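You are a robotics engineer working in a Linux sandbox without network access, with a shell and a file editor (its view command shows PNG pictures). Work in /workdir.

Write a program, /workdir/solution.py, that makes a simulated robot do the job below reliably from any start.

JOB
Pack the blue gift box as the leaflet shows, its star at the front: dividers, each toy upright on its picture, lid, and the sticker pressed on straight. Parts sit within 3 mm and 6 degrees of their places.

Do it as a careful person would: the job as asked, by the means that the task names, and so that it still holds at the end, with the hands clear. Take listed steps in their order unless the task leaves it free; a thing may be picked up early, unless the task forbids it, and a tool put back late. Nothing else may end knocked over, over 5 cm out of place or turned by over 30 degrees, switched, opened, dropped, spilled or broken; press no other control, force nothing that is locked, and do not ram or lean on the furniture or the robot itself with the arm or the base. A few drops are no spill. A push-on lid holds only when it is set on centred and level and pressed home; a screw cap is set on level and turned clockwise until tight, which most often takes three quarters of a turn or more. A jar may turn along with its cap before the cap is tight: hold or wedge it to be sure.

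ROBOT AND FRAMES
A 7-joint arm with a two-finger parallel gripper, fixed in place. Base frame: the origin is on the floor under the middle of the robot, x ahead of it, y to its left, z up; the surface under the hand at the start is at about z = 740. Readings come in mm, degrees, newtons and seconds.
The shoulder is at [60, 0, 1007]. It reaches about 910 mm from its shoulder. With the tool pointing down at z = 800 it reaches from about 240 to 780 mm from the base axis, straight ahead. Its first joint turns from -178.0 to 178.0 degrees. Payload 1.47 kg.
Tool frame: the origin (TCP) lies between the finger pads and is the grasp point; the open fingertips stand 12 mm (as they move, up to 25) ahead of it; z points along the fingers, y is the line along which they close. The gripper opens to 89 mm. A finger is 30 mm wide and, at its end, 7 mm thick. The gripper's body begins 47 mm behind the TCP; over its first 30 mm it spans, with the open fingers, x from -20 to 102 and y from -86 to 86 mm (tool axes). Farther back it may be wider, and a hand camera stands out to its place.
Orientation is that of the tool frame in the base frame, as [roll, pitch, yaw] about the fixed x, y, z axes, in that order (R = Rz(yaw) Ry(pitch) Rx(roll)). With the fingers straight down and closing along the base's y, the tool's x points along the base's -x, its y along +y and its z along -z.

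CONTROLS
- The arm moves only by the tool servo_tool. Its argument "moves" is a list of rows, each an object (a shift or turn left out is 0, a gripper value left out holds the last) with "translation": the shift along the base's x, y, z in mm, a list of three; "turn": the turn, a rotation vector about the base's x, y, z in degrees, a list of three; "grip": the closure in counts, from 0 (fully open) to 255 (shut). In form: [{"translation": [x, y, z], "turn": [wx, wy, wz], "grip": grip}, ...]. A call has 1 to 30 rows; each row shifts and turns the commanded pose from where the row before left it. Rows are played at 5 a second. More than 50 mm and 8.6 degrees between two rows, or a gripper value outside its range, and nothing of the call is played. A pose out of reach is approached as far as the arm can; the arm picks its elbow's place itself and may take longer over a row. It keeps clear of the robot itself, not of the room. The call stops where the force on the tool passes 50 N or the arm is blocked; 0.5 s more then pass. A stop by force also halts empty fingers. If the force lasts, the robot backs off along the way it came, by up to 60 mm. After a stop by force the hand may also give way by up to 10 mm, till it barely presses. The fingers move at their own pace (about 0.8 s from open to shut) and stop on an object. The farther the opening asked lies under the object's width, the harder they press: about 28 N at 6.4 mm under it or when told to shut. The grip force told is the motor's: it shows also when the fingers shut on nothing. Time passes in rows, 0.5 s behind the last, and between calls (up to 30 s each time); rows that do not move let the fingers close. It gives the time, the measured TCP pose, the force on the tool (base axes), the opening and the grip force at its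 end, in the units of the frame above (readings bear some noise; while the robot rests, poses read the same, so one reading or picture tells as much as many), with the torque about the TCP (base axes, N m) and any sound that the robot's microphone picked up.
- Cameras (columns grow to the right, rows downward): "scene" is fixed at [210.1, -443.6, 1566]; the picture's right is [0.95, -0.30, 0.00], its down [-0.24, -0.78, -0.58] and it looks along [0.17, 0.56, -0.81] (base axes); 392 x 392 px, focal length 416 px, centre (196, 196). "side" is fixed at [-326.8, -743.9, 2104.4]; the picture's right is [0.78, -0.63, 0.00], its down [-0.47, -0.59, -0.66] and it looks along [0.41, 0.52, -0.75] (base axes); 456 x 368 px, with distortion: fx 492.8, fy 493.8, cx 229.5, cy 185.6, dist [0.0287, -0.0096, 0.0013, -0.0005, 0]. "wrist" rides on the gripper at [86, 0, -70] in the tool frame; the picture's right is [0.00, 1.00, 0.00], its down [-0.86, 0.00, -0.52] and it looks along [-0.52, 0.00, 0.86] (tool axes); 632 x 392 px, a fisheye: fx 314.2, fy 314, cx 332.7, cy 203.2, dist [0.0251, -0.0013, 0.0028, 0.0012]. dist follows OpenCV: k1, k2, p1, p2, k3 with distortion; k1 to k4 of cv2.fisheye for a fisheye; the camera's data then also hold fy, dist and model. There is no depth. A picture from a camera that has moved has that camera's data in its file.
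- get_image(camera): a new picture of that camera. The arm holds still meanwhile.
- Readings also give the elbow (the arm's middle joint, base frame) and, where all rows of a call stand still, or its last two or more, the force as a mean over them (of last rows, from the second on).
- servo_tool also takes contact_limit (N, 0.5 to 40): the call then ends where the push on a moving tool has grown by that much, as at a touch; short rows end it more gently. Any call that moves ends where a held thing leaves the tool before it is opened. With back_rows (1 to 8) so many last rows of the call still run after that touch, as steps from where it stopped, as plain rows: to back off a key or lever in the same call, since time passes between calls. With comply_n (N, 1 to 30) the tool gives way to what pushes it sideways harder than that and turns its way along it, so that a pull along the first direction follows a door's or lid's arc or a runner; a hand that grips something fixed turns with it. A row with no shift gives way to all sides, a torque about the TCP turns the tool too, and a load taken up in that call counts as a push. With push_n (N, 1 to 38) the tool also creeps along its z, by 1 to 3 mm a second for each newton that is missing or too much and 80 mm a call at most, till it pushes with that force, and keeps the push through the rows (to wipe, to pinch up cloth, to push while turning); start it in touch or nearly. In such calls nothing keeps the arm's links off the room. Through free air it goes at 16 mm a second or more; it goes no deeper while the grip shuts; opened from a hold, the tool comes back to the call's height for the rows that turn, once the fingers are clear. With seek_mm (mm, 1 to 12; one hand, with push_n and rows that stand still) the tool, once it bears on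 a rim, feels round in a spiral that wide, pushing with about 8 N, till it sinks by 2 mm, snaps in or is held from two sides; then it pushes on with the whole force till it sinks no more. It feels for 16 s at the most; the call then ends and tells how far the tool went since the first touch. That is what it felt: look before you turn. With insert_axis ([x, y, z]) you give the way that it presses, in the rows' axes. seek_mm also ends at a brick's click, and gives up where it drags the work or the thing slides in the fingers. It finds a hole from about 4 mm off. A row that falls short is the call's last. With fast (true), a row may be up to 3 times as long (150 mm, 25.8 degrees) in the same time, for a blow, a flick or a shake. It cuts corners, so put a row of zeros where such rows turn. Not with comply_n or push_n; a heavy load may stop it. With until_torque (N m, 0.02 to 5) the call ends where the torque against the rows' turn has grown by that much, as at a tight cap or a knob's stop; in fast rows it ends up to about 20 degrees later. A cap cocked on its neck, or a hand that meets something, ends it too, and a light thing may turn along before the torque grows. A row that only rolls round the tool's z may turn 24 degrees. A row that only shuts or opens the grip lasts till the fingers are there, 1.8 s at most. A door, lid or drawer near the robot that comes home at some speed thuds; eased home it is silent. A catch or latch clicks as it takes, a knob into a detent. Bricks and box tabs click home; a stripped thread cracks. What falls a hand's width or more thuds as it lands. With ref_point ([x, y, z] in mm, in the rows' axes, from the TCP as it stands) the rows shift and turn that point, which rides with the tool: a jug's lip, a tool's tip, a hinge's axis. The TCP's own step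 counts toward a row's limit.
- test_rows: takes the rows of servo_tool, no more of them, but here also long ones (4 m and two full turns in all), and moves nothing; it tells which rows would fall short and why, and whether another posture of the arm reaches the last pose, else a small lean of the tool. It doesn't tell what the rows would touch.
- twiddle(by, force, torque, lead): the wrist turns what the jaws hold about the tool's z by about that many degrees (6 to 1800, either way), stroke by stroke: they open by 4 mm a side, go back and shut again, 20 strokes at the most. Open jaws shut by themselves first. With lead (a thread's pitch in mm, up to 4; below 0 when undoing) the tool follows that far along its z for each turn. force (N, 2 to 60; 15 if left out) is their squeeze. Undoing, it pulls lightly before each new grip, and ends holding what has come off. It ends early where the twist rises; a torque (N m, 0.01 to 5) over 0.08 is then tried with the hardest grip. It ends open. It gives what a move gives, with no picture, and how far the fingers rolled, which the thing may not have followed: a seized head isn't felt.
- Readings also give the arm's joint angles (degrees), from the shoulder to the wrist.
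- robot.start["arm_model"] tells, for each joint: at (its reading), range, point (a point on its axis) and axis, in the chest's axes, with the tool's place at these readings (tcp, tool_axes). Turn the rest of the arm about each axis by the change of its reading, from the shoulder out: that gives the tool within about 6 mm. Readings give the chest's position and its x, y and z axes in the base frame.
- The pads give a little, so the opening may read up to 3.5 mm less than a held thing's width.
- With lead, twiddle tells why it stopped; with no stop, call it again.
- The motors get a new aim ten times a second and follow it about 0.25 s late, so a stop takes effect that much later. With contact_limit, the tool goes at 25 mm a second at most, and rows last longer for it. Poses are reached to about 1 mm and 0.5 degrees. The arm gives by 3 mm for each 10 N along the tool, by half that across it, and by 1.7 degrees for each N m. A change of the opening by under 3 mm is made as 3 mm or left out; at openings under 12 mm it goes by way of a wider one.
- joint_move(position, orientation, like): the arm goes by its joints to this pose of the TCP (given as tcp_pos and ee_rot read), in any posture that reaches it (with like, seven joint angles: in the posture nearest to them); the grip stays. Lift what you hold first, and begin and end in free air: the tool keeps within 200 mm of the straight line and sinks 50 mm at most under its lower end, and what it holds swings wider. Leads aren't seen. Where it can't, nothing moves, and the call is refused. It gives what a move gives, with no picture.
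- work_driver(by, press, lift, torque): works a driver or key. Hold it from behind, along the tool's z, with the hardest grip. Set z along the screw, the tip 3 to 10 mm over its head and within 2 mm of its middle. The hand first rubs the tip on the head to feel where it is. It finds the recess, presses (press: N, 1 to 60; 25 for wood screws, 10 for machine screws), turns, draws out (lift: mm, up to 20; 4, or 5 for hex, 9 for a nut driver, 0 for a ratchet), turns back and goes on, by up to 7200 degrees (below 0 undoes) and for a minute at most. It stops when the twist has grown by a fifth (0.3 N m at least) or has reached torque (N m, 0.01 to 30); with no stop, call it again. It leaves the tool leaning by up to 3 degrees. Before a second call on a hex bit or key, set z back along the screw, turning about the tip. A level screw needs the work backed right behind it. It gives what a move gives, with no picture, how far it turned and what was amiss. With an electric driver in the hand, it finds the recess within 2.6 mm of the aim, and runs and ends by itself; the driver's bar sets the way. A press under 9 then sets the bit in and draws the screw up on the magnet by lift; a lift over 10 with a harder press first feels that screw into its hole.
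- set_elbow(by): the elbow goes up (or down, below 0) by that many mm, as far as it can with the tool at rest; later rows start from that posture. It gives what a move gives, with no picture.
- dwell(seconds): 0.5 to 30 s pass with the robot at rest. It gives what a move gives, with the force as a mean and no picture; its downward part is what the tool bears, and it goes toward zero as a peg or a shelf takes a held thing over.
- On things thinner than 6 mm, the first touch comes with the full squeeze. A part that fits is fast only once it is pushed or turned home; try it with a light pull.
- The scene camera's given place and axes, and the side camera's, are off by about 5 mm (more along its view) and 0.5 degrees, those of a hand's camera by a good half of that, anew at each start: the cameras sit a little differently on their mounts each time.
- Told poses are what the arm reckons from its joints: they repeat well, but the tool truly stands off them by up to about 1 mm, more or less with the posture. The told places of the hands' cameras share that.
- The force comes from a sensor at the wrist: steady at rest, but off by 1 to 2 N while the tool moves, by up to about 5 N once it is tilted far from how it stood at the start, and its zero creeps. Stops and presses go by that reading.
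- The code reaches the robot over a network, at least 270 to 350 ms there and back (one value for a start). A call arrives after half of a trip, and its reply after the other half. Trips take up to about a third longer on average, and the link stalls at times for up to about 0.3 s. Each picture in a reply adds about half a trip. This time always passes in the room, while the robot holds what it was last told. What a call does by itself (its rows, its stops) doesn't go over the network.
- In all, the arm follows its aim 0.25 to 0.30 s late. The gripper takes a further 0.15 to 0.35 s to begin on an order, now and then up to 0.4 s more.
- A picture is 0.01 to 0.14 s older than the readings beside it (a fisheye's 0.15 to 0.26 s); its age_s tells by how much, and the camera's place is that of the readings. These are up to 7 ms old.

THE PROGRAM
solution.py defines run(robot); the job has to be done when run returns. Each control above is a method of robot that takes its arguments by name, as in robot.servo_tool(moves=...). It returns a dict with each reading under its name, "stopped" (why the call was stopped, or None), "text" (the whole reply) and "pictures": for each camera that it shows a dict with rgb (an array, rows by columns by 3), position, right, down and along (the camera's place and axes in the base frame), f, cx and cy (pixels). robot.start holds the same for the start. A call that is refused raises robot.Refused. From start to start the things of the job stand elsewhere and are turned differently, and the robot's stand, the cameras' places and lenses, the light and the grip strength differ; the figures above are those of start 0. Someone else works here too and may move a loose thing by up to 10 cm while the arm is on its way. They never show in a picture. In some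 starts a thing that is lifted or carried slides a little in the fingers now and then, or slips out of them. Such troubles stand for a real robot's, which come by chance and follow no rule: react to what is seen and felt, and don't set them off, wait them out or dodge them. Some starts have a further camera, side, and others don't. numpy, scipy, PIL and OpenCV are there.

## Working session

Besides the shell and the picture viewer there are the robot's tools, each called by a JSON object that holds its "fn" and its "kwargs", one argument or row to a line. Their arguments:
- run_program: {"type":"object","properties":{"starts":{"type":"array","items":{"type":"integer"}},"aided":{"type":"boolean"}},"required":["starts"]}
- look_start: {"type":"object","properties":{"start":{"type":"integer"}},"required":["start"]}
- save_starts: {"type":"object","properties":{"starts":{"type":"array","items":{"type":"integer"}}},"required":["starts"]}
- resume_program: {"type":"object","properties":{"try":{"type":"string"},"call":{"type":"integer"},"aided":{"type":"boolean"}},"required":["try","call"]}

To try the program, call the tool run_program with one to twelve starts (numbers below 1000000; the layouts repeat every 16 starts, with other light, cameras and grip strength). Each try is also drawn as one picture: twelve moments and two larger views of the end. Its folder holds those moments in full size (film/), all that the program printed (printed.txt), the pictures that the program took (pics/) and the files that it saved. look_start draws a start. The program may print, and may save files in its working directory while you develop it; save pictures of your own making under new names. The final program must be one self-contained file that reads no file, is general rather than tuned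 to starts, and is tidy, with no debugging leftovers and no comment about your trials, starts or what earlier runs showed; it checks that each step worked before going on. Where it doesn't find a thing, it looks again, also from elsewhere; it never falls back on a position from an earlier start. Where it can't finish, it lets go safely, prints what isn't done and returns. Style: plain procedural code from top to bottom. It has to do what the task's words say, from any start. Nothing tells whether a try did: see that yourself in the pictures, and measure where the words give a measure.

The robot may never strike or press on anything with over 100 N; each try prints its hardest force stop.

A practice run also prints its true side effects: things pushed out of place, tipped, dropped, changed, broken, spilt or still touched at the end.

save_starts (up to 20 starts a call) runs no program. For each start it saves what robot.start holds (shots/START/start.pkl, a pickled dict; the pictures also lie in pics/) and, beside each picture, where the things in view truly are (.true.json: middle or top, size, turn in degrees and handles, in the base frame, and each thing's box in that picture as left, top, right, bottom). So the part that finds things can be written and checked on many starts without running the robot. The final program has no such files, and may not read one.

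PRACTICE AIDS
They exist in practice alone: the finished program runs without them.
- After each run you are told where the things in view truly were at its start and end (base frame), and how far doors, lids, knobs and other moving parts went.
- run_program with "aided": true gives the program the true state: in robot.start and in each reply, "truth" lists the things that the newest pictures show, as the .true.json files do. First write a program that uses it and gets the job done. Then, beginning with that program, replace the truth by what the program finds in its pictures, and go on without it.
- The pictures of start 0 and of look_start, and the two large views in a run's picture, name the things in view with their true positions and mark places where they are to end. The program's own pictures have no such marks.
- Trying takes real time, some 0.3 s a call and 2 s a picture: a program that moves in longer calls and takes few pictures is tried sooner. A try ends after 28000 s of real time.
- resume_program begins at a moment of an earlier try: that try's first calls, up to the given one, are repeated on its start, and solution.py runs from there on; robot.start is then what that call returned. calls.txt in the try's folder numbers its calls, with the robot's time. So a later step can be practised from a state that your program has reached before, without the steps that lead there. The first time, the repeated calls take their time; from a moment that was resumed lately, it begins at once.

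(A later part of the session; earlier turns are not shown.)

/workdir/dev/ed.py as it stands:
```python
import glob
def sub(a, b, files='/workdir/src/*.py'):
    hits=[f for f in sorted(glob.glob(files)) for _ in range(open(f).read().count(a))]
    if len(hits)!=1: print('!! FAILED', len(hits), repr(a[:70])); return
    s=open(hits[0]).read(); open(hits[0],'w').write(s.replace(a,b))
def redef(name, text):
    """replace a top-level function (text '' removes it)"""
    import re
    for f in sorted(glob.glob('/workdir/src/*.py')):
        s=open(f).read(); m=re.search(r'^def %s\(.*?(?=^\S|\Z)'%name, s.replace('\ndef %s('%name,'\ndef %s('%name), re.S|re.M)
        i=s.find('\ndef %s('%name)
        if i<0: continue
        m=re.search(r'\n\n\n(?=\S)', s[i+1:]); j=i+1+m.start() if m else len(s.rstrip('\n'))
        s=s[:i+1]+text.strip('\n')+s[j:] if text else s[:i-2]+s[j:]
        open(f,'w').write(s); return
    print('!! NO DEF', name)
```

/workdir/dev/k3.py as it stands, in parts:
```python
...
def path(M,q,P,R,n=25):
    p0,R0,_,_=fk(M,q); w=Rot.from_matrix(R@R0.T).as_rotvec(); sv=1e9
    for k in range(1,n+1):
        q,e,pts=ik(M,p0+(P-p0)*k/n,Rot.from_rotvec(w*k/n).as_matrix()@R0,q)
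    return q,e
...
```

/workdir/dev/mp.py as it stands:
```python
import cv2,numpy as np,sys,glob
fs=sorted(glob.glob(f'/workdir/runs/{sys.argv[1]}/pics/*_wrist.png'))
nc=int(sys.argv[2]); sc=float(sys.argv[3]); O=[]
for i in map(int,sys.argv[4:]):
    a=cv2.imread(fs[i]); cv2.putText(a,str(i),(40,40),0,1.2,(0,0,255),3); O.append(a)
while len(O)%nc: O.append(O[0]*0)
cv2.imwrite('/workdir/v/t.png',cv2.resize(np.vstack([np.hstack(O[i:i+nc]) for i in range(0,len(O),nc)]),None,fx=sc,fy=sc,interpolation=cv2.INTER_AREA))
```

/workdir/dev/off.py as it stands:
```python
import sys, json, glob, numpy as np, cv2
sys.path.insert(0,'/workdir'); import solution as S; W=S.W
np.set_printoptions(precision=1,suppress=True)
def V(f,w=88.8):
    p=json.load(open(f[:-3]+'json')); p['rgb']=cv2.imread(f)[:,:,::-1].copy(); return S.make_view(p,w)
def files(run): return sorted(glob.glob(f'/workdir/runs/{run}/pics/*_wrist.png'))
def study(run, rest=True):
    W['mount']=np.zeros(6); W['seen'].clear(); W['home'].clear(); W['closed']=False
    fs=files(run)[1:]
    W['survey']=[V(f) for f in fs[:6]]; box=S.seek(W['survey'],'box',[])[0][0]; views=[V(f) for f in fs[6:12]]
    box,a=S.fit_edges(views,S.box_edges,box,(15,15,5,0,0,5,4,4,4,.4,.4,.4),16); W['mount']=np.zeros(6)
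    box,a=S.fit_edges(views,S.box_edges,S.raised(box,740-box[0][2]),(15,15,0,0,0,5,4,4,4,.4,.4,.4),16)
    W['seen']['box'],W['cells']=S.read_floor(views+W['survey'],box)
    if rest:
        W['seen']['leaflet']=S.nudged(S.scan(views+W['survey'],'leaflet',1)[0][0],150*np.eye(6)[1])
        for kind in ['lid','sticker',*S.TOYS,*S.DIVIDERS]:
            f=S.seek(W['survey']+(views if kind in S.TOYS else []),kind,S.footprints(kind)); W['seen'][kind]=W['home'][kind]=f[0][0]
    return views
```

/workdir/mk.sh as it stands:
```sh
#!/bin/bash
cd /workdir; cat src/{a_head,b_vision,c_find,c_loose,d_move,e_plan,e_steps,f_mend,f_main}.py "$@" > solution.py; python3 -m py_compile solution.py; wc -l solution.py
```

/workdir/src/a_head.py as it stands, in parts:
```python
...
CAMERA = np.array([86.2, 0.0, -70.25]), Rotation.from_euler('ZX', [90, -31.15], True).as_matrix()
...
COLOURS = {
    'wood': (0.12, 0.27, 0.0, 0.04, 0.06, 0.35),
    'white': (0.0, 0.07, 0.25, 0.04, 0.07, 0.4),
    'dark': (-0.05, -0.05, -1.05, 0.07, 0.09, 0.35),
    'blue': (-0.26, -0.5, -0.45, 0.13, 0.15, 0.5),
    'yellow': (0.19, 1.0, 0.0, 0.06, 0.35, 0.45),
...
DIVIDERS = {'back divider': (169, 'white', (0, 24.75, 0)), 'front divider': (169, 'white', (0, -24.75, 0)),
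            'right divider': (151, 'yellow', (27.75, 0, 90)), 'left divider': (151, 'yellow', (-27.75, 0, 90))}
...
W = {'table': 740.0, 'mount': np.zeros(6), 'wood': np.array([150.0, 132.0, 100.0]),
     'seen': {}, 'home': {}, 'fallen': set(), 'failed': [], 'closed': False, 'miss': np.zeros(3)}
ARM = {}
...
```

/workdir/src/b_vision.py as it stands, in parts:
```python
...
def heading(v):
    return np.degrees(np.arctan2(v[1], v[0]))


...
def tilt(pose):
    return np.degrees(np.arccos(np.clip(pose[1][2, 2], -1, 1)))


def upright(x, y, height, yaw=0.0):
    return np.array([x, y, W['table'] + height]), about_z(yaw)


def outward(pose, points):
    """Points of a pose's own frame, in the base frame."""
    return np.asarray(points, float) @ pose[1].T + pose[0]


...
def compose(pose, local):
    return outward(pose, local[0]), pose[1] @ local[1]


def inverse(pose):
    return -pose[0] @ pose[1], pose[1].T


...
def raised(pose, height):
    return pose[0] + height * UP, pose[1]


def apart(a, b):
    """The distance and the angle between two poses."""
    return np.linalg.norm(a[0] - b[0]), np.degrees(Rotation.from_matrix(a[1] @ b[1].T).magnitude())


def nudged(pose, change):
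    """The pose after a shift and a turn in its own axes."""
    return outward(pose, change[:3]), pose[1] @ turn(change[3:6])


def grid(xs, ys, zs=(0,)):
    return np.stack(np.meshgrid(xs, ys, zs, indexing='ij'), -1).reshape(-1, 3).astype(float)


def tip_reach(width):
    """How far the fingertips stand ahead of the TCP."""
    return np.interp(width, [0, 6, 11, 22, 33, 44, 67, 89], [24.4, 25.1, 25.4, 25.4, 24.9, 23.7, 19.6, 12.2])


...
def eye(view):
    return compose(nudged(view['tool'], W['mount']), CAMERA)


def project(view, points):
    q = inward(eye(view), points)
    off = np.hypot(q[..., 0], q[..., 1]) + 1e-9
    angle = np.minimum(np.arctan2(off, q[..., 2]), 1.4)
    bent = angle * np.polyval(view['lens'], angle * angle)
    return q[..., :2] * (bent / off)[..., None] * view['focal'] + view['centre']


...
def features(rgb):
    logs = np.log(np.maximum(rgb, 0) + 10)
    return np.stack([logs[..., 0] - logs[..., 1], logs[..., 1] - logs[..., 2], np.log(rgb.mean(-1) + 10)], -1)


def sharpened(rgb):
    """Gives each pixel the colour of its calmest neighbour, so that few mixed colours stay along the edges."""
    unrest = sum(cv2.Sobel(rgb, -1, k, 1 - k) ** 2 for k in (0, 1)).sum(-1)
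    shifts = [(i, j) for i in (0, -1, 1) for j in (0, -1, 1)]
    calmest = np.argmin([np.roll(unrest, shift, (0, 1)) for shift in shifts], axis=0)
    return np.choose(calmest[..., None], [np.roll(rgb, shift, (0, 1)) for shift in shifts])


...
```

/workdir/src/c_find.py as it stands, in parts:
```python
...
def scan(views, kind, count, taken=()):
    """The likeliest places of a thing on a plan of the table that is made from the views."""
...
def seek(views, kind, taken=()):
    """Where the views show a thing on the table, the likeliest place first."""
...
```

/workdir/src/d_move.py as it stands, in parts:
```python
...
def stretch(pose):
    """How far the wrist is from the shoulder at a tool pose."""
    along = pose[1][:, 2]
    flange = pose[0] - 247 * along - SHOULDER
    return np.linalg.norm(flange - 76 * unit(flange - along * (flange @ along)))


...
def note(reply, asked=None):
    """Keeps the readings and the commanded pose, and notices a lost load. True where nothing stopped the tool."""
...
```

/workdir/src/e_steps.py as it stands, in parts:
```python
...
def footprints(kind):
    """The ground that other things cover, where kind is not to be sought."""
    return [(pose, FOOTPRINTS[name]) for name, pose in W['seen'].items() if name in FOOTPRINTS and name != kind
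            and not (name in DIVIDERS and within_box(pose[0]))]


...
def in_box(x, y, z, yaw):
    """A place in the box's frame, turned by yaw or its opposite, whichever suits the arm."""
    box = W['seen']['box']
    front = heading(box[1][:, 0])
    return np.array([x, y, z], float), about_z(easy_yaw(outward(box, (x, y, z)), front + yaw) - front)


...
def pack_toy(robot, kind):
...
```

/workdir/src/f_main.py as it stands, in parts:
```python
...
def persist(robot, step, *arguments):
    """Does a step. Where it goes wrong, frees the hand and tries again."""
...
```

```bash
cd /workdir/dev && cat > e202.py <<'EOF'
from ed import *
redef('make_view','''def finger_mask(view, width, shape):
    """1 for the pixels that the fingers leave free."""
    free = np.ones(shape, np.uint8)
    tip = tip_reach(width)
    for side in (-1, 1):
        for inner, outer, ahead in ((-0.5, 8.5, 0), (0, 14, 16), (0, 30, 36)):
            part = grid((-18, 17), side * (width / 2 + np.array([inner, outer])), (tip + 1 - ahead, -47))
            hull = cv2.convexHull(np.round(project(view, outward(view['tool'], part))).astype(np.int32))
            cv2.fillConvexPoly(free, hull, 0)
    return free


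def balanced(rgb, fingers):
    """Takes the light's colour out of a picture. The grey fingers tell it roughly, the table's wood closely."""
    cast = W.setdefault('cast', features(np.percentile(fingers, 35, axis=0))[:2])
    wood = (abs(features(rgb)[..., :2] - cast - (0.12, 0.26)) < (0.11, 0.13)).all(-1) & (rgb[..., 1] > 55)
    if wood.mean() > 0.03:
        W['wood'] = np.median(rgb[wood], axis=0)
    return rgb * (np.array([150, 132, 100]) / W['wood']).astype(np.float32)


def make_view(picture, width):
    """A picture with its camera, a likelihood map for each colour class and a mask of what the fingers leave free."""
    axes = Rotation.from_matrix(np.array([picture['right'], picture['down'], picture['along']]).T).as_matrix()
    view = {'tool': compose((np.array(picture['position'], float), axes), inverse(CAMERA)),
            'lens': np.append(np.array(picture['dist'][:4])[::-1], 1.0),
            'focal': np.array([picture['f'], picture['fy']]),
            'centre': np.array([picture['cx'], picture['cy']]) - 0.5}
    rgb = cv2.GaussianBlur(picture['rgb'].astype(np.float32), (0, 0), 0.6)
    free, lit = finger_mask(view, width, rgb.shape[:2]), rgb.max(-1) > 4
    view['free'] = (free * lit).astype(np.float32)
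    view['rgb'] = balanced(rgb, rgb[(free == 0) & lit])
    seen = features(sharpened(view['rgb'])) - np.float32([0, 0, np.log(137)])
    table = np.float32(list(COLOURS.values()))
    odds = np.array([(1 + (((seen - row[:3]) / row[3:]) ** 2).sum(-1) / 5) ** -4 / row[3:].prod() ** 0.5
                     for row in table])
    view['class'] = np.uint8(odds * (255 / odds.sum(0)) + 0.5)
    return view''')
EOF
python3 e202.py; cd ..; ./mk.sh; sed -i "s/W\['mount'\]=np.zeros(6); W\['seen'\].clear()/W.pop('cast',0); W['mount']=np.zeros(6); W['seen'].clear()/" dev/off.py
cat > dev/b62.py <<'EOF'
import sys; sys.path.insert(0,'/workdir/dev')
from off import *
W['mount']=np.zeros(6); W['closed']=False
fs=files('113_start1062')[1:]
W['survey']=[]
for f in fs[:6]: W['survey'].append(V(f)); print(S.features(W['wood']).round(2).tolist(),W['cast'].round(2).tolist())
F=S.seek(W['survey'],'box',[]); print([(p[0],S.heading(p[1][:,0]),s) for p,s in F]); W['seen']['box']=F[0][0]
W['seen']['leaflet']=S.nudged(S.scan(W['survey'],'leaflet',1)[0][0],150*np.eye(6)[1]); print(W['seen']['leaflet'][0])
for kind in ['lid','sticker',*S.TOYS,*S.DIVIDERS]:
    f=S.seek(W['survey'],kind,S.footprints(kind)); print(kind,[(p[0][:2].round().tolist(),round(float(s),2)) for p,s in f[:2]])
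    if f: W['seen'][kind]=f[0][0]
pal=np.array([[150,132,100],[255,255,255],[20,20,20],[30,60,200],[255,220,0],[220,0,0],[0,160,0],[0,170,170],[130,0,180],[255,130,200],[255,130,0],[100,50,10]],np.uint8)
O=[np.hstack([np.clip(v['rgb'],0,255).astype(np.uint8),pal[v['class'].argmax(0)]]) for v in W['survey'][2:4]]
cv2.imwrite('/workdir/v/t2.png',np.vstack(O)[:,:,::-1])
EOF
python3 dev/b62.py; python3 dev/mp.py 113_start1059 5 0.45 $(seq 54 78)
```

```text
1996 solution.py
[0.38999998569488525, 0.44999998807907104, 4.96999979019165] [0.30000001192092896, 0.23999999463558197]
[0.4000000059604645, 0.46000000834465027, 4.880000114440918] [0.30000001192092896, 0.23999999463558197]
[0.4000000059604645, 0.4699999988079071, 4.96999979019165] [0.30000001192092896, 0.23999999463558197]
[0.4000000059604645, 0.4699999988079071, 4.869999885559082] [0.30000001192092896, 0.23999999463558197]
[0.38999998569488525, 0.4699999988079071, 5.039999961853027] [0.30000001192092896, 0.23999999463558197]
[0.38999998569488525, 0.4699999988079071, 4.980000019073486] [0.30000001192092896, 0.23999999463558197]
[(array([517.8, 231. , 739. ]), np.float64(-0.9715739975971851), np.float64(0.9178470254957507)), (array([517.8, 231. , 739. ]), np.float64(-0.9714820709267952), np.float64(0.9178470254957507))]
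[860.2 362.3 740. ]
lid [([592.0, 531.0], 0.84), ([592.0, 531.0], 0.84)]
sticker [([618.0, 27.0], 0.75)]
skittle [([497.0, 92.0], 1.07), ([497.0, 92.0], 0.83)]
tree [([446.0, -112.0], 1.14), ([446.0, -112.0], 0.9)]
rocket [([652.0, 242.0], 0.83), ([501.0, 87.0], 0.4)]
bell [([364.0, 170.0], 1.07), ([371.0, 499.0], 0.66)]
lighthouse [([624.0, -74.0], 0.72), ([624.0, -74.0], 0.52)]
toadstool [([387.0, 339.0], 1.07), ([388.0, 339.0], 0.81)]
drum [([416.0, 32.0], 0.89), ([416.0, 32.0], 0.63)]
cupcake [([530.0, 372.0], 0.96), ([528.0, 374.0], 0.64)]
tower [([354.0, 38.0], 1.06), ([897.0, -30.0], 0.51)]
back divider [([393.0, 546.0], 0.56), ([462.0, 546.0], 0.53)]
front divider [([462.0, 546.0], 0.53)]
right divider [([420.0, 537.0], 0.67), ([327.0, -630.0], 0.63)]
left divider [([327.0, -630.0], 0.63), ([357.0, 549.0], 0.59)]
```

View /workdir/v/t2.png

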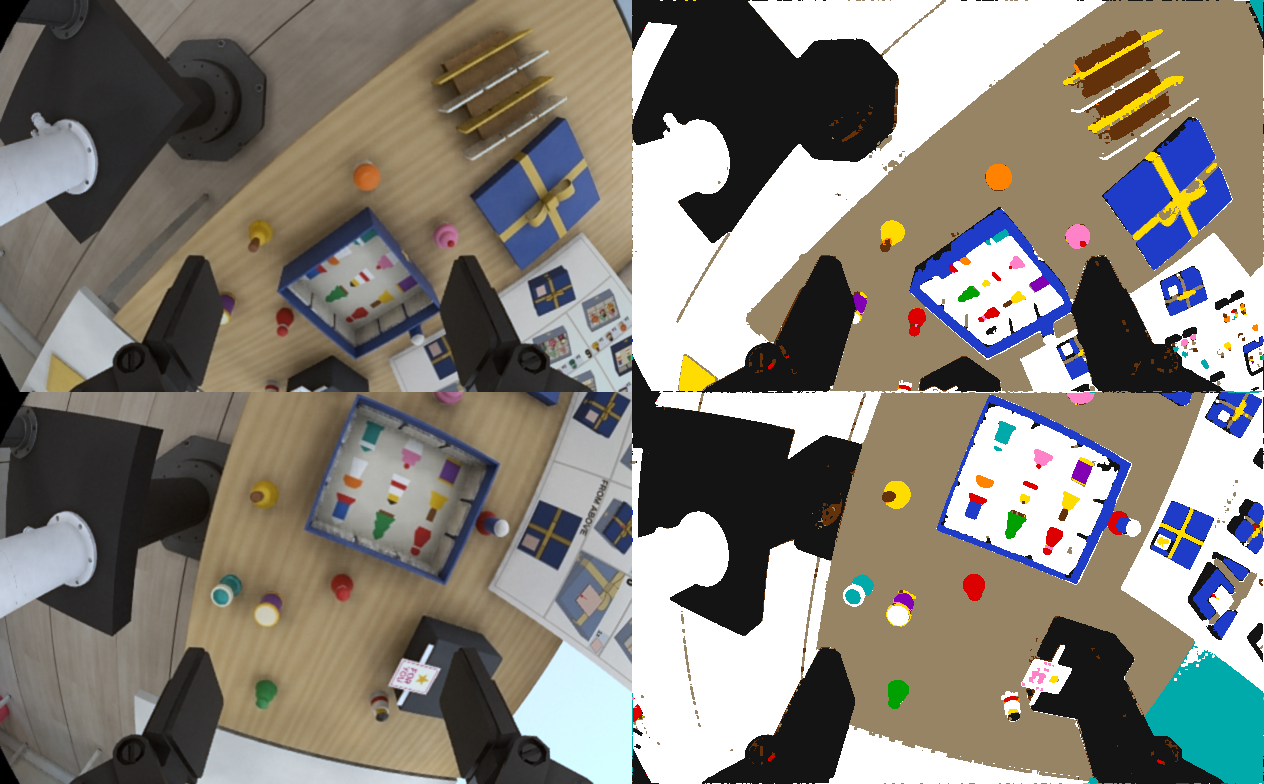

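View /workdir/v/t.png

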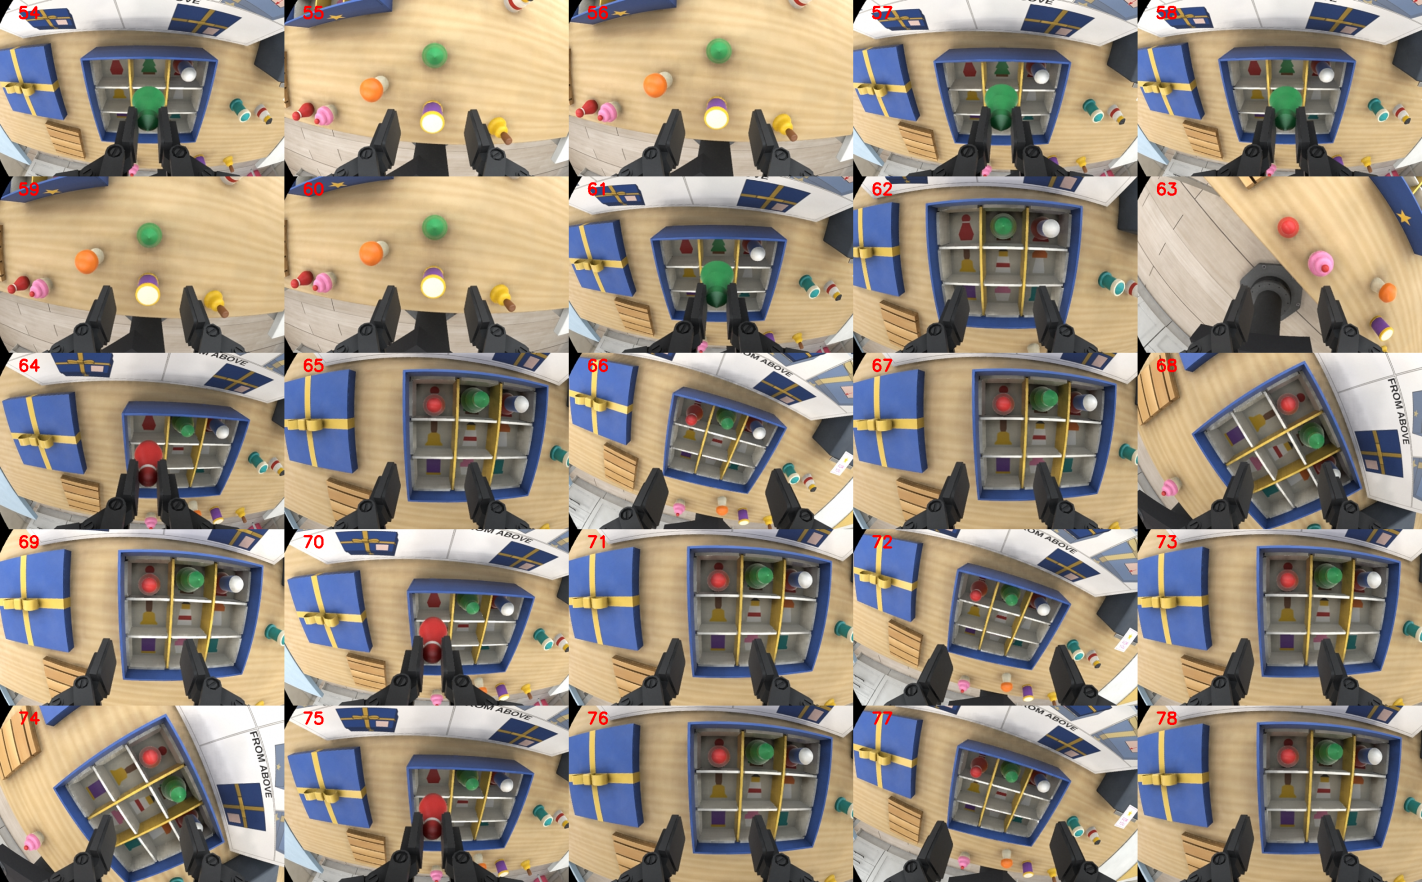

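```bash
cd /workdir && sed -n 1,80p src/d_move.py | grep -v '^$'; sed -n 122,178p src/d_move.py | grep -v '^$'; sed -n '/^def seize(/,/^def take/p;/^def line_up(/,/^def [a-z_]*(.*):$/p' src/e_steps.py src/e_plan.py | grep -v '^$'; grep -n "^def goal" -A6 src/*.py; ls runs/113_start1059/pics/*wrist.png | sed -n '40,79p' | xargs -n1 basename | cut -c1-3 | tr '\n' ' '; grep -n get_image runs/113_start1059/calls.txt | cut -d' ' -f1 | cut -d: -f2 | sed -n '39,78p' | tr '\n' ' '
```

```text
# ---------------------------------------------------------------- moving
def pointing(yaw, pitch=0.0):
    """Tool axes with the fingers down and the camera looking toward yaw; pitch raises its gaze."""
    return about_z(yaw) @ turn([0, -pitch, 0]) @ np.diag([-1.0, 1.0, -1.0])
def polar(angle, radius, height):
    return np.append(SHOULDER[:2], W['table'] + height) + about_z(angle)[:, 0] * radius
def camera_at(place, height, axes):
    """The tool pose that has the camera at a height straight above a place."""
    return np.append(place[:2], W['table'] + height) - axes @ (CAMERA[0] + W['mount'][:3]), axes
def overhead(place, height, offset, pitch):
    """A tool pose from which the camera gazes at a place; offset is its yaw against the bearing."""
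    axes = pointing(bearing(place) + offset, pitch)
    gaze = axes @ CAMERA[1][:, 2]
    return camera_at(place + gaze * (height - 30) / gaze[2], height, axes)
def tips_at(place, axes, width):
    """The tool pose that has the fingertips at a place."""
    return place - tip_reach(width) * axes[:, 2], axes
def roll(pose):
    """About what the last joint reads at a tool pose."""
    return wrap(bearing(pose[0]) - heading(pose[1][:, 1]) - 90)
def easy_yaw(place, yaw):
    """Of yaw and its opposite, the one that keeps the last joint nearer its middle."""
    return yaw + 180 * (abs(roll((place, pointing(yaw)))) > 90)
def stretch(pose):
    """How far the wrist is from the shoulder at a tool pose."""
    along = pose[1][:, 2]
    flange = pose[0] - 247 * along - SHOULDER
    return np.linalg.norm(flange - 76 * unit(flange - along * (flange @ along)))
def reachable(pose):
    """The pose, drawn in toward the robot as far as the arm needs."""
    while stretch(pose) > 638:
        pose = pose[0] - 3 * about_z(bearing(pose[0]))[:, 0], pose[1]
    return pose
def roomy(pose):
    """The pose, pushed out from the robot until the arm need not fold up."""
    while stretch(pose) < 210:
        pose = pose[0] + 3 * about_z(bearing(pose[0]))[:, 0], pose[1]
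    return pose
def give_up_load():
    """Notes that the load is to be sought below the hand, however it may lie. Gives its kind."""
    kind = LOAD['kind']
    W['seen'][kind] = upright(*outward(ARM['pose'], LOAD['held'][0])[:2], 26)
    W['fallen'].add(kind)
    LOAD.clear()
    return kind
def note(reply, asked=None):
    """Keeps the readings and the commanded pose, and notices a lost load. True where nothing stopped the tool."""
    pose = np.array(reply['tcp_pos'], float), Rotation.from_euler('xyz', reply['ee_rot'], True).as_matrix()
    arrived = asked and not reply['stopped'] and np.less(apart(pose, asked), (2.5, 1.5)).all()
    ARM.update(pose=pose, aim=asked if arrived else pose, width=reply['width'], joints=np.array(reply['joint angles']))
    if LOAD and (ARM['width'] < LOAD['narrowest'] or 'left the tool' in str(reply['stopped'])):
        raise Trouble(f'the {give_up_load()} slipped out of the fingers')
    return not reply['stopped']
    return axes
def by_joints(robot, pose, like):
    """Goes to a pose in the posture nearest to like, or on a straight line where that is refused."""
    angles = Rotation.from_matrix(pose[1]).as_euler('xyz', degrees=True)
    try:
        clear = note(robot.joint_move(position=pose[0].tolist(), orientation=angles.tolist(), like=like.tolist()), pose)
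    except robot.Refused:
        clear = move(robot, pose)
    require(clear, 'the arm met something on its way')
def swing(robot, pose):
    """Goes by the joints, on an arc about the robot, and ends with the elbow up."""
    sweep = bearing(pose[0]) - bearing(ARM['pose'][0])
    legs = int(abs(sweep) / 75) + 1
    for leg in range(1, legs + 1):
        back = sweep * (leg / legs - 1)
        radius = np.hypot(*(pose[0] - SHOULDER)[:2]) if leg == legs else 430
        stop = polar(bearing(pose[0]) + back, radius, pose[0][2] - W['table']), about_z(back) @ pose[1]
        by_joints(robot, stop, usual_posture(stop))
def unfold(robot, pose):
    """Goes to a pose near by and, leg by leg, brings a wrist that has rolled over back to its usual posture."""
    start, joints = ARM['pose'][0], ARM['joints']
    for part in (0.2, 0.4, 0.6, 0.8):
        like = joints + part * (usual_posture(pose) - joints)
        by_joints(robot, (start + part * (pose[0] - start), axes_at(robot, like)), like)
    swing(robot, pose)
def carry(robot, pose):
    """Takes the load across at a calm pace, and turns it the way that the last joint allows."""
    start, level = ARM['aim'], max(ARM['aim'][0][2], pose[0][2])
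    spin = bearing(pose[0]) - bearing(start[0]) - roll(pose) + roll(start)
    start, end = (raised(stop, level - stop[0][2]) for stop in (start, pose))
    legs = [roomy((start[0] + part * (end[0] - start[0]), about_z(spin * (part - 1)) @ end[1]))
            for part in np.arange(2, 6) / 6]
    require(follow(robot, [reachable(stop) for stop in (start, *legs, end)], 25), 'the arm met something on its way')
def travel(robot, pose):
    """Goes to a pose above the things on the table."""
    distance, angle = apart(ARM['pose'], pose)
    if LOAD and (distance > 40 or angle > 20):
        carry(robot, pose)
    elif distance > 130 or angle > 45:
        level = W['table'] + 190
        if ARM['pose'][0][2] < level - 15:
            lift(robot, level - ARM['pose'][0][2])
        swing(robot, reachable(raised(pose, max(level - pose[0][2], 0))))
    require(move(robot, reachable(pose)), 'the arm met something on its way')
    require(not LOAD or apart(ARM['pose'], reachable(pose))[0] < 15, 'the arm fell short')
def seize(robot, kind, pose, path, narrowest):
    """Goes along a path and grips the thing, which then has this pose."""
    opening = ARM['width']
    travel(robot, raised(path[0], 32))
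    move(robot, path[0])
    W['failed'].append(path[1])
    if not follow(robot, path[1:], 5, contact_limit=6):
        near = apart(ARM['pose'], path[-1])[0] < 4.5
        move(robot, raised(ARM['aim'], 1.5) if near else path[0], 10)
        require(near, f'the fingers met something at the {kind}')
    grip(robot, 0)
    require(narrowest < ARM['width'] < opening - 1, f'the fingers missed the {kind}')
    W['failed'].clear()
    LOAD.update(kind=kind, narrowest=narrowest, source=ARM['aim'], held=compose(inverse(ARM['aim']), pose))
def take(robot, kind, pose, path, narrowest):
def line_up(robot, place, hover):
    """Hovers above a place in the box's frame, and measures from there the load and, unless that hides it, the box."""
    for _ in range(4):
        before = goal(place)
        view = look_from(robot, raised(before, hover))
        measure_load(view)
        box = W['seen']['box'] if LOAD['kind'] == 'lid' else refit(view, 'box', W['seen']['box'])
        if box is None:
            find_box(robot)
        else:
            keep_box(box)
            if apart(goal(place), before)[0] < 12:
                return
    raise Trouble('the box would not stay in place')
def press(robot, place, yaw, force, hover):
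src/e_steps.py:195:def goal(place):
src/e_steps.py-196-    """The tool pose that has the load at a place in the box's frame."""
src/e_steps.py-197-    return compose(compose(W['seen']['box'], place), inverse(LOAD['held']))
src/e_steps.py-198-
src/e_steps.py-199-
src/e_steps.py-200-def measure_load(view):
src/e_steps.py-201-    """Corrects the pose of the load in the tool's frame."""
241 244 266 277 286 290 297 308 313 323 329 339 348 352 363 368 383 385 396 401 416 418 428 438 442 452 462 465 472 486 490 502 512 515 522 535 546 555 558 565 205 208 228 238 247 250 257 267 272 281 287 296 305 309 319 324 338 340 350 355 369 371 381 390 394 404 413 416 423 436 440 452 461 464 471 484 494 503 506 513 
```

```bash
cd /workdir && cat > dev/pr14.py <<'EOF'


def sink(robot, pose, _f=sink):
    print('  before', (ARM['pose'][0] - raised(pose, 62)[0]).round(1), 'stretch', round(stretch(raised(pose, 62))), round(stretch(pose)))
    r = _f(robot, pose)
    print('  after', (ARM['pose'][0] - pose[0]).round(1), apart(ARM['pose'], pose)[1].round(1), 'stretch', round(stretch(ARM['pose'])), 'tilt', round(180 - tilt(pose), 1), ARM['joints'].round(), ARM['pose'][0])
    return r


def run(robot):
    note(robot.start)
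    persist(robot, study_table)
    for kind in DIVIDERS:
        W['seen'][kind] = compose(W['seen']['box'], in_box(*DIVIDERS[kind][2][:2], 0, 0)) if 0 else upright(*outward(W['seen']['box'], (*DIVIDERS[kind][2][:2], 0))[:2], 40, heading(W['seen']['box'][1][:, 0]) + DIVIDERS[kind][2][2])
    print(W['cells'], W['mount'])
    try: pack_toy(robot, 'skittle')
    except Trouble: pass
EOF
./mk.sh dev/pr14.py dev/dbg.py; sed -n '/^def toy_grasp/,/^def [a-z_]*(.*):$/p;/^def in_box/,/^def [a-z_]*(.*):$/p;/^def from_above/,/^def [a-z_]*(.*):$/p' src/e_plan.py src/e_steps.py; sed -n '/^def fit_divider/,/^# ---/p;/^def close_lid/,/^def press_lid/p' src/e_steps.py | grep -v '^$'
```

```text
2128 solution.py
def toy_grasp(kind, pose):
    """The grasp of a standing toy, and its opening, that keeps the hand clear of the neighbours and the arm at ease."""
    height = GRIP_HEIGHT.get(kind, 37.5)
    tips, width = pose[0] + (height - 26) * UP, toy_width(kind, height, 52)
    around = obstacles(kind, tips)
    around = around[(around[:, 2] > tips[2] - 15) & (np.linalg.norm(around - tips, axis=1) < 220)]
    around = np.vstack([around, tips - 100 * UP])
    front = heading(W['seen']['box'][1][:, 0])
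    options = []
    for yaw, pitch, lean in product(range(0, 360, 15), (0, -7, 7, -14, 14, -21, 21, -28), (0, -6, 6)):
        axes = pointing(front + yaw, pitch) @ turn([lean, 0, 0])
        for spare, aside in product((14, 8), (0, -6, 6) if within_box(tips) and yaw % 90 == 0 else (0,)):
            grasp = tips_at(tips + aside * pointing(front + yaw)[:, 0], axes, width)
            cost = awkwardness(grasp, width + spare, around) + abs(pitch) + 20 * abs(lean) - 5 * spare + 5 * abs(aside)
            options.append(((grasp, width + spare), -cost))
    return ranked(options)[0][0]


def toy_holds(kind, pose):
def in_box(x, y, z, yaw):
    """A place in the box's frame, turned by yaw or its opposite, whichever suits the arm."""
    box = W['seen']['box']
    front = heading(box[1][:, 0])
    return np.array([x, y, z], float), about_z(easy_yaw(outward(box, (x, y, z)), front + yaw) - front)


# ---------------------------------------------------------------- taking and placing

def from_above(place, grasp):
def from_above(place, grasp):
    """For an upright thing at a place: its pose once the fingers have squared it, and the path to the grasp."""
    across = grasp[1][:, 1]
    along = unit(np.cross(across, UP))
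    place = place - across * (across @ (place - grasp[0]))
    return (place, np.array([along, across, np.cross(along, across)]).T), [raised(grasp, 28), grasp]


def seize(robot, kind, pose, path, narrowest):
def fit_divider(robot, kind):
    pose, _ = locate(robot, kind, lambda guess: raised(divider_grasp(guess), 90), 20)
    W['seen'][kind] = pose
    if abs(pose[0][2] - W['table'] - 41) < 0.5 and not within_box(pose[0]):
        W['home'][kind] = pose
    take(robot, kind, *from_above(pose[0], divider_grasp(pose)), 1.5)
    x, y, yaw = DIVIDERS[kind][2]
    place = in_box(x, y, 40, yaw)
    for _ in range(3):
        line_up(robot, place, 92)
        if slip_between_walls(robot, place) and slide_down(robot, place):
            W['seen'][kind] = compose(W['seen']['box'], place)
            let_go(robot, 10)
            require(holds(robot, divider_seated, kind, place), f'the {kind} is not down in its guides')
            return
        lift(robot, 40, 10)
    raise Trouble(f'the {kind} would not go in')
# ---------------------------------------------------------------- toys
def close_lid(robot):
    if 'lid' in W['fallen']:
        recover(robot, 'lid')
        for kind in W['cells']:
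            persist(robot, pack_toy, kind)
    find_box(robot)
    pose, _ = locate(robot, 'lid', lambda guess: raised(lid_grasp(guess), 110), 36)
    W['seen']['lid'] = W['home']['lid'] = pose
    take(robot, 'lid', *from_above(pose[0], lid_grasp(pose)), 12)
    place = in_box(0, 0, 43, 0)
    for aside in ((0, 0), (0, 0), (1, 1), (-1, -1), (1, -1), (-1, 1)):
        line_up(robot, place, 60)
        aim = goal(nudged(place, np.array([*aside, 0, 0, 0, 0])))
        move(robot, raised(aim, 30))
        height = sink(robot, aim)
        if height < 15:
            let_go(robot, 16)
            del W['seen']['lid']
            W['closed'] = True
            return
        lift(robot, 35 - height, 10)
    raise Trouble('the lid would not go on')
# ---------------------------------------------------------------- sticker
def pinch(frame, along, height, lean):
    """A tool pose with the fingertips over a frame's y axis, their faces across it, leaning to point along it."""
    return compose(frame, tips_at(np.array([0, along, height]), turn([lean, 0, 0]) @ pointing(W['flip']), 3))
def sticker_place(box):
    return compose(front_kept(box), (np.array([53, -47, 65.5]), np.eye(3)))
def over_feeder(sticker):
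    """A stand above the sticker, with the hand that way round in which its last joint suits the feeder and the lid."""
    def strain(flip):
        at_feeder, at_lid = (abs(roll((pose[0], pose[1] @ pointing(flip))))
                             for pose in (sticker, sticker_place(W['seen']['box'])))
        return max(at_feeder, at_lid - 30)
    W['flip'] = min((0, 180), key=strain)
    return pinch(sticker, -10, 85, 0)
def peel_sticker(robot):
    """Scoops the overhanging end up on one finger, pinches it and peels the sticker off its feeder."""
    sticker, _ = locate(robot, 'sticker', over_feeder, 32)
    W['seen']['sticker'] = sticker
    open_to(robot, 18)
    move(robot, pinch(sticker, -38, 40, 42))
    require(move(robot, pinch(sticker, -38, -2, 42), 5, contact_limit=8), 'the hand met something at the feeder')
    follow(robot, [pinch(sticker, -15.6, -2, 42), pinch(sticker, -13, 4, 42)], 2)
    # A force stop would halt the fingers half way.
    for _ in range(2):
        open_to(robot, 0)
    move(robot, pinch(sticker, -21, 36, 42), 3)
    move(robot, pinch(sticker, -21, 70, 42), 10)
    unfold(robot, pinch(sticker, -40, 140, 10))
    require(refit(look(robot), 'sticker', sticker, STANDING, 8) is None, 'the sticker stayed on its feeder')
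    LOAD.update(kind='sticker', narrowest=-1, source=pinch(sticker, 20, 20, 10), held=(42 * UP, np.eye(3)))
def rolling_out(frame):
    """Tool poses that lay the hanging sticker down while its free edge stays in place. The fingers end upright."""
    stages = np.radians([(80, 80, 10), (65, 70, 10), (45, 58, 10), (20, 41, 10), (0, 28, 5), (0, -5, 0)])
    return [pinch(frame, 27.7 - 18.7 * np.cos(slopes).sum() - 8.5 * np.sin(lean), 8.5 + 18.7 * np.sin(slopes).sum(),
                  np.degrees(lean)) for *slopes, lean in stages]
def lead_to_place(robot):
    """Slides the sticker sideways to its place while only its free edge touches. Gives the frame to lay it in."""
    for _ in range(4):
        view = look(robot)
        require(box_stayed(view), 'the box would not stay in place')
        place = sticker_place(W['seen']['box'])
        seen = refit(view, 'free end', nudged(place, 28 * np.eye(6)[1]), (6, 6, 0, 15, 0, 1), 24)
        require(seen, 'the sticker does not bend onto the lid')
        miss, hand = inward(place, [seen[0], ARM['aim'][0]])[:, 0]
        frame = outward(place, (hand - miss, 0, 0)), place[1]
        if abs(miss) < 1:
            break
        move(robot, rolling_out(frame)[3], 1, contact_limit=3)
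    return frame
def roll_out(robot):
    """Lays the sticker flat and looks. Where it is off its place, peels it back and lays it anew."""
    aim = np.zeros(6)
    for left in (2, 1, 0):
        path = rolling_out(nudged(lead_to_place(robot), aim))
        follow(robot, path[3:], 2, contact_limit=3)
        view = look(robot)
        box_stayed(view)
        place = sticker_place(W['seen']['box'])
        seen = refit(view, 'flat end', place, (6, 6, 0, 0, 0, 3), 20)
        if not left or seen is None or apart(seen, place)[0] < 2.2:
            return
        aim[1] -= inward(place, seen[0])[1] / 2
        follow(robot, path[::-1] + [raised(path[0], 6)], 2)
        follow(robot, rolling_out(place)[:4], 2, contact_limit=3)
def lay_sticker(robot):
    """Rolls the sticker out on the lid. One finger presses it on before the other comes off its glue."""
    if not LOAD:
        peel_sticker(robot)
    keep_box(locate(robot, 'box', lambda box: raised(rolling_out(sticker_place(box))[0], 35), 0)[0])
    path = rolling_out(sticker_place(W['seen']['box']))
    move(robot, raised(path[0], 6))
    follow(robot, path[:4], 2, contact_limit=3)
    roll_out(robot)
    LOAD.clear()
    grip(robot, 13)
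    lift(robot, -18, 1, contact_limit=6)
    let_go(robot, 37)
def find_sticker(robot):
    """Looks down on the closed box. Gives the sticker's pose."""
    box, view = locate(robot, 'box', lambda guess: overhead(sticker_place(guess)[0], 220, -180, -15), 89)
    keep_box(box)
    sticker = refit(view, 'laid', sticker_place(box))
    require(sticker, 'the sticker is not on the lid')
    return sticker
def press_sticker(robot):
    """Presses the sticker on all over, and tries the lid once more."""
    before = find_sticker(robot)
    for spot in outward(before, grid((-7, 7), (20, 7, -7, -20))):
        require(abs(press(robot, spot, heading(before[1][:, 0]), 12, 25)) < 3, 'the sticker was not felt')
    press_lid(robot)
    after = find_sticker(robot)
    require(apart(before, after)[0] < 12, 'the box moved under the fingers')
    return np.less(apart(after, sticker_place(W['seen']['box'])), (3, 6)).all()
```

{"fn": "resume_program", "kwargs": {
  "try": "113_start1059",
  "call": 404,
  "aided": true
}}

```text
start 1059: the program ran to its end; ended at 1146 s after 191 calls; force stops 0; side effects: none; picture: runs/114_start1059/film.png
truly, at the start (base frame, mm): toy gift box middle [274.0, 552.0, 771.0], turned -44.0 degrees; long divider middle [35.0, 600.0, 763.0], turned -54.0 degrees; short divider middle [8.0, 580.0, 763.0], turned -54.0 degrees; long divider middle [90.0, 640.0, 763.0], turned -54.0 degrees; short divider middle [63.0, 620.0, 763.0], turned -54.0 degrees; wooden skittle middle [88.0, 474.0, 766.0], turned -151.0 degrees; wooden tree middle [351.0, 375.0, 766.0], turned -34.0 degrees; wooden rocket middle [452.0, 528.0, 766.0], turned -142.0 degrees; wooden bell middle [353.0, 205.0, 766.0], turned -49.0 degrees; wooden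 lighthouse middle [502.0, 358.0, 766.0], turned -20.0 degrees; wooden toadstool middle [255.0, 393.0, 766.0], turned 73.0 degrees; wooden drum middle [288.0, 307.0, 763.0], turned 162.0 degrees; wooden cupcake middle [136.0, 429.0, 766.0], turned -145.0 degrees; wooden tower middle [451.0, 428.0, 766.0], turned -115.0 degrees; ribboned lid middle [136.0, 779.0, 762.0], turned -45.0 degrees; gift sticker middle [562.0, 447.0, 816.0], turned -44.0 degrees
truly, at the end (base frame, mm): toy gift box middle [329.0, 578.0, 771.0], turned -41.0 degrees; long divider middle [345.0, 596.0, 762.0], turned -41.0 degrees; short divider middle [308.0, 596.0, 762.0], turned -131.0 degrees; long divider middle [313.0, 560.0, 762.0], turned -41.0 degrees; short divider middle [350.0, 559.0, 762.0], turned -131.0 degrees; wooden skittle middle [316.0, 646.0, 770.0], turned 79.0 degrees; wooden tree middle [362.0, 616.0, 770.0], turned -37.0 degrees; wooden rocket middle [404.0, 579.0, 770.0], turned 57.0 degrees; wooden bell middle [353.0, 205.0, 766.0], turned -49.0 degrees; wooden lighthouse middle [502.0, 358.0, 766.0], turned -20.0 degrees; wooden toadstool middle [255.0, 393.0, 766.0], turned 73.0 degrees; wooden drum middle [288.0, 307.0, 763.0], turned 162.0 degrees; wooden cupcake middle [136.0, 429.0, 766.0], turned -145.0 degrees; wooden tower middle [451.0, 428.0, 766.0], turned -115.0 degrees; ribboned lid middle [136.0, 779.0, 762.0], turned -45.0 degrees; gift sticker middle [562.0, 447.0, 816.0], turned -44.0 degrees
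T 72 the box was not found
{'rocket': (55.5, 49.5), 'tree': (0, 49.5), 'skittle': (-55.5, 49.5), 'toadstool': (55.5, 0), 'lighthouse': (0, 0), 'bell': (-55.5, 0), 'tower': (55.5, -49.5), 'cupcake': (0, -49.5), 'drum': (-55.5, -49.5)} [ 1.2  1.5 -0.8  0.2 -0.1 -0.3]
S 158 skittle box z30 t0 e1 t0
A skittle 4.3/4.2
  before [ 0.2 -0.3  1.1] stretch 629 621
  after [0.4 0.1 0. ] 0.2 stretch 621 tilt 0.0 [70. 57. -3. 56.  2. 66. 19.] [316.1 646.7 806.8]
A skittle 6.1/7.0
T 189 the skittle is not on its picture
cpu 80 pics 52
```

```bash
cd /workdir && tail -42 runs/114_start1059/log.txt | cut -c1-190; sed -n '/^def measure_load/,/^def line_up/p' src/e_steps.py; sed -n '/^def fit_toy/,/^def centre_toy/p' src/b_vision.py;  python3 - <<'EOF'
import glob,cv2,numpy as np
fs=sorted(glob.glob('/workdir/runs/113_start1059/pics/*_wrist.png'))
cv2.imwrite('/workdir/v/t.png',np.hstack([cv2.resize(cv2.imread(fs[i])[90:340,240:430],None,fx=2.2,fy=2.2,interpolation=cv2.INTER_CUBIC) for i in (64,70,75)]))
EOF
```

```text
 #159 1086s grip<open_to<locate [304.3, 613.1, 897.1] F [-0.5, 0.4, 1.1] w 60.0 q [89, 67, -65, 41, 54, 99, 163]
 #160 1088s move<lift<travel [301.1, 605.2, 930.9] F [-0.5, 0.3, 1.1] w 60.0 q [89, 64, -66, 41, 53, 102, 163]
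 #161 1093s by_joints<swing<travel [365.4, 602.6, 929.9] F [-0.2, 0.3, 0.9] w 60.0 q [49, 43, 15, 63, 4, 71, -80]
 #162 1095s move<travel<locate [365.9, 603.2, 859.3] F [-0.4, 0.3, 1.4] w 60.0 q [48, 46, 15, 70, 4, 61, -81]
#163 p048 locate<find_toy<pack_toy 
    refit skittle [317.3 647.4 769.9] [0. 0. 0.] d [0. 0. 0.] q 0.26 TRUE [318.0, 648.0, 770.0] 169.0 tilt 0
    refit box [328.5 577.4 739.9] [  0.    0.  -41.2] d [-0.2  0.4  0. ] q 0.96 TRUE [329.0, 578.0, 771.0] -41.0 tilt 0
    find_toy skittle 4.3 ERR [ 1.  -4.2] true [ 1.1 -4.1]
 #164 1098s grip<open_to<pack_toy [365.9, 603.1, 859.2] F [-0.3, 0.4, 1.2] w 30.8 q [48, 46, 15, 70, 4, 61, -81]
 #165 1100s move<travel<seize [319.3, 647.1, 867.1] F [-0.4, 0.2, 1.0] w 30.8 q [64, 54, 8, 51, -7, 74, -67]
 #166 1102s move<seize<take [318.0, 648.0, 835.8] F [-0.3, 0.2, 1.1] w 30.8 q [63, 56, 8, 54, -7, 69, -67]
 #167 1104s seize<take<pack_toy [317.0, 646.9, 806.2] F [-0.5, 0.1, 0.8] w 30.8 q [63, 57, 8, 56, -8, 66, -67]
 #168 1106s grip<seize<take [317.6, 646.9, 807.0] F [-0.3, 0.3, 1.1] w 17.6 q [63, 57, 8, 56, -8, 66, -67]
 #169 1108s move<lift<take [317.8, 648.0, 837.2] F [-0.2, 0.2, 0.8] w 17.6 q [63, 56, 9, 54, -8, 70, -67]
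 #170 1109s move<lift<take [316.5, 646.9, 888.8] F [-0.4, 0.3, 0.8] w 17.6 q [64, 55, 9, 47, -8, 78, -67]
 #171 1113s carry<travel<line_up [318.9, 648.2, 891.0] F [-0.2, 0.2, 1.2] w 17.6 q [69, 55, -3, 46, 2, 78, 18]
 #172 1114s move<travel<line_up [319.0, 648.3, 891.3] F [-0.5, 0.2, 1.0] w 17.6 q [69, 55, -3, 46, 2, 78, 18]
#173 p049 line_up<pack_toy HELD wooden skittle [ 0.6 -0.5 36.3] tilt 1 w 17.6
    measure_load skittle [ 0.   0.  36.9] [-180.    0. -180.]
    refit box [324.9 572.8 739.9] [  0.    0.  -41.1] d [ 0.3 -5.9  0. ] q 0.52 TRUE [329.0, 578.0, 771.0] -41.0 tilt 0
 #174 1116s move<pack_toy [315.9, 646.3, 869.9] F [-0.3, 0.3, 1.0] w 17.6 q [69, 54, -3, 51, 2, 74, 18]
 #175 1122s move<sink<sink [316.2, 646.8, 814.1] F [-0.3, 0.3, 1.1] w 17.6 q [69, 56, -2, 56, 2, 67, 18]
 #176 1125s move<sink<sink [316.1, 646.7, 806.8] F [-0.2, 0.4, 1.5] w 17.6 q [69, 57, -2, 56, 2, 66, 18] STOP 9: the force on the tool changed by
    sink 0.0
 #177 1127s grip<open_to<let_go [316.1, 646.7, 806.8] F [-0.4, 0.2, 1.2] w 25.2 q [69, 57, -2, 56, 2, 66, 18]
 #178 1128s move<lift<let_go [316.2, 646.0, 834.5] F [-0.3, 0.3, 0.8] w 25.2 q [69, 55, -2, 55, 2, 69, 18]
 #179 1129s move<lift<let_go [316.2, 646.1, 884.0] F [-0.1, 0.2, 0.4] w 25.2 q [69, 54, -2, 49, 2, 76, 18]
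 #180 1131s grip<open_to<locate [316.1, 646.3, 884.4] F [-0.3, 0.1, 1.1] w 60.0 q [69, 54, -2, 49, 2, 76, 18]
 #181 1133s move<lift<travel [314.0, 640.9, 930.4] F [-0.2, 0.3, 1.0] w 60.0 q [69, 52, -2, 45, 1, 82, 19]
 #182 1136s by_joints<swing<travel [364.3, 602.1, 929.9] F [-0.5, 0.3, 1.2] w 60.0 q [46, 43, 19, 64, 1, 70, -78]
 #183 1138s move<travel<locate [363.8, 601.5, 858.7] F [-0.2, 0.0, 1.0] w 60.0 q [47, 45, 17, 71, 2, 60, -80]
#184 p050 locate<find_toy<check_toy 
    refit skittle [315.7 645.6 769.9] [  0.    0.  -41.1] d [ 0.7 -0.8  0. ] q 0.33 TRUE [316.0, 646.0, 770.0] 79.0 tilt 0
    refit box [328.7 577.2 739.9] [  0.    0.  -41.2] d [-0.1  5.9  0. ] q 0.99 TRUE [329.0, 578.0, 771.0] -41.0 tilt 0
 #185 1140s grip<open_to<locate [364.0, 601.7, 858.9] F [-0.3, 0.2, 1.2] w 88.8 q [47, 46, 17, 71, 2, 60, -80]
 #186 1141s move<lift<travel [364.2, 601.5, 929.8] F [-0.5, 0.3, 0.4] w 88.8 q [47, 42, 18, 65, 2, 70, -78]
 #187 1144s by_joints<swing<travel [345.8, 619.4, 930.5] F [-0.5, 0.2, 1.1] w 88.8 q [64, 49, 0, 50, 0, 80, 0]
 #188 1145s move<travel<locate [346.4, 619.0, 918.9] F [-0.3, 0.3, 1.2] w 88.8 q [64, 48, 0, 53, 0, 78, 0]
#189 p051 locate<find_box<find_toy 
    refit box [328.5 576.7 739.9] [  0.    0.  -41.2] d [ 0.2 -0.6  0. ] q 0.73 TRUE [329.0, 578.0, 771.0] -41.0 tilt 0
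    find_toy skittle 6.1 ERR [ 0.5 -6.1] true [ 0.9 -6.9]
TROUBLE the skittle is not on its picture
def measure_load(view):
    """Corrects the pose of the load in the tool's frame."""
    if LOAD['kind'] not in TOYS:
        spread = (6, 2, 6, 4, 4, 3) if LOAD['kind'] == 'lid' else (6, 1, 0, 0, 0, 0)
        pose = refit(view, LOAD['kind'], compose(view['tool'], LOAD['held']), spread, 24)
        if pose:
            LOAD['held'] = compose(inverse(view['tool']), pose)


def line_up(robot, place, hover):
def fit_toy(views, kind, pose, spread, size=0.5):
    """Moves a toy, within the spread in its own axes, until it covers its colours. Gives the pose and the agreement."""
    spread = np.array(spread, float)
    rings, classes = toy_rings(kind)
    parts = [window(view, pose[0], size) for view in views]
    moves = np.diag([1, 1, 1, 2.5, 2.5, 2.5])[spread > 0]
    pairs = [a + sign * b for k, a in enumerate(moves) for b in moves[:k] for sign in (-1, 1)]
    moves = np.vstack([moves] + pairs)

    def worth(change):
        now = nudged(pose, change)
        gain, weight = sum(cover(rings, classes, now, part) for part in parts).sum(1) * size ** 2
        gain -= 50 * max(W['table'] - 1 - outward(now, rings)[..., 2].min(), 0) ** 2
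        return gain - 5 * ((change / np.maximum(spread, 1e-6)) ** 2).sum(), gain / max(weight, 300 * len(views))

    x = np.zeros(6)
    best = worth(x)
    for step in size * np.array([8, 4, 2, 1, 0.5]):
        for _ in range(10):
            before = best
            for change in np.vstack([moves, -moves]):
                tried = worth(x + step * change)
                if tried[0] > best[0]:
                    x, best = x + step * change, tried
            if best is before:
                break
    return nudged(pose, x), best[1]


def centre_toy(view, kind, pose):
```

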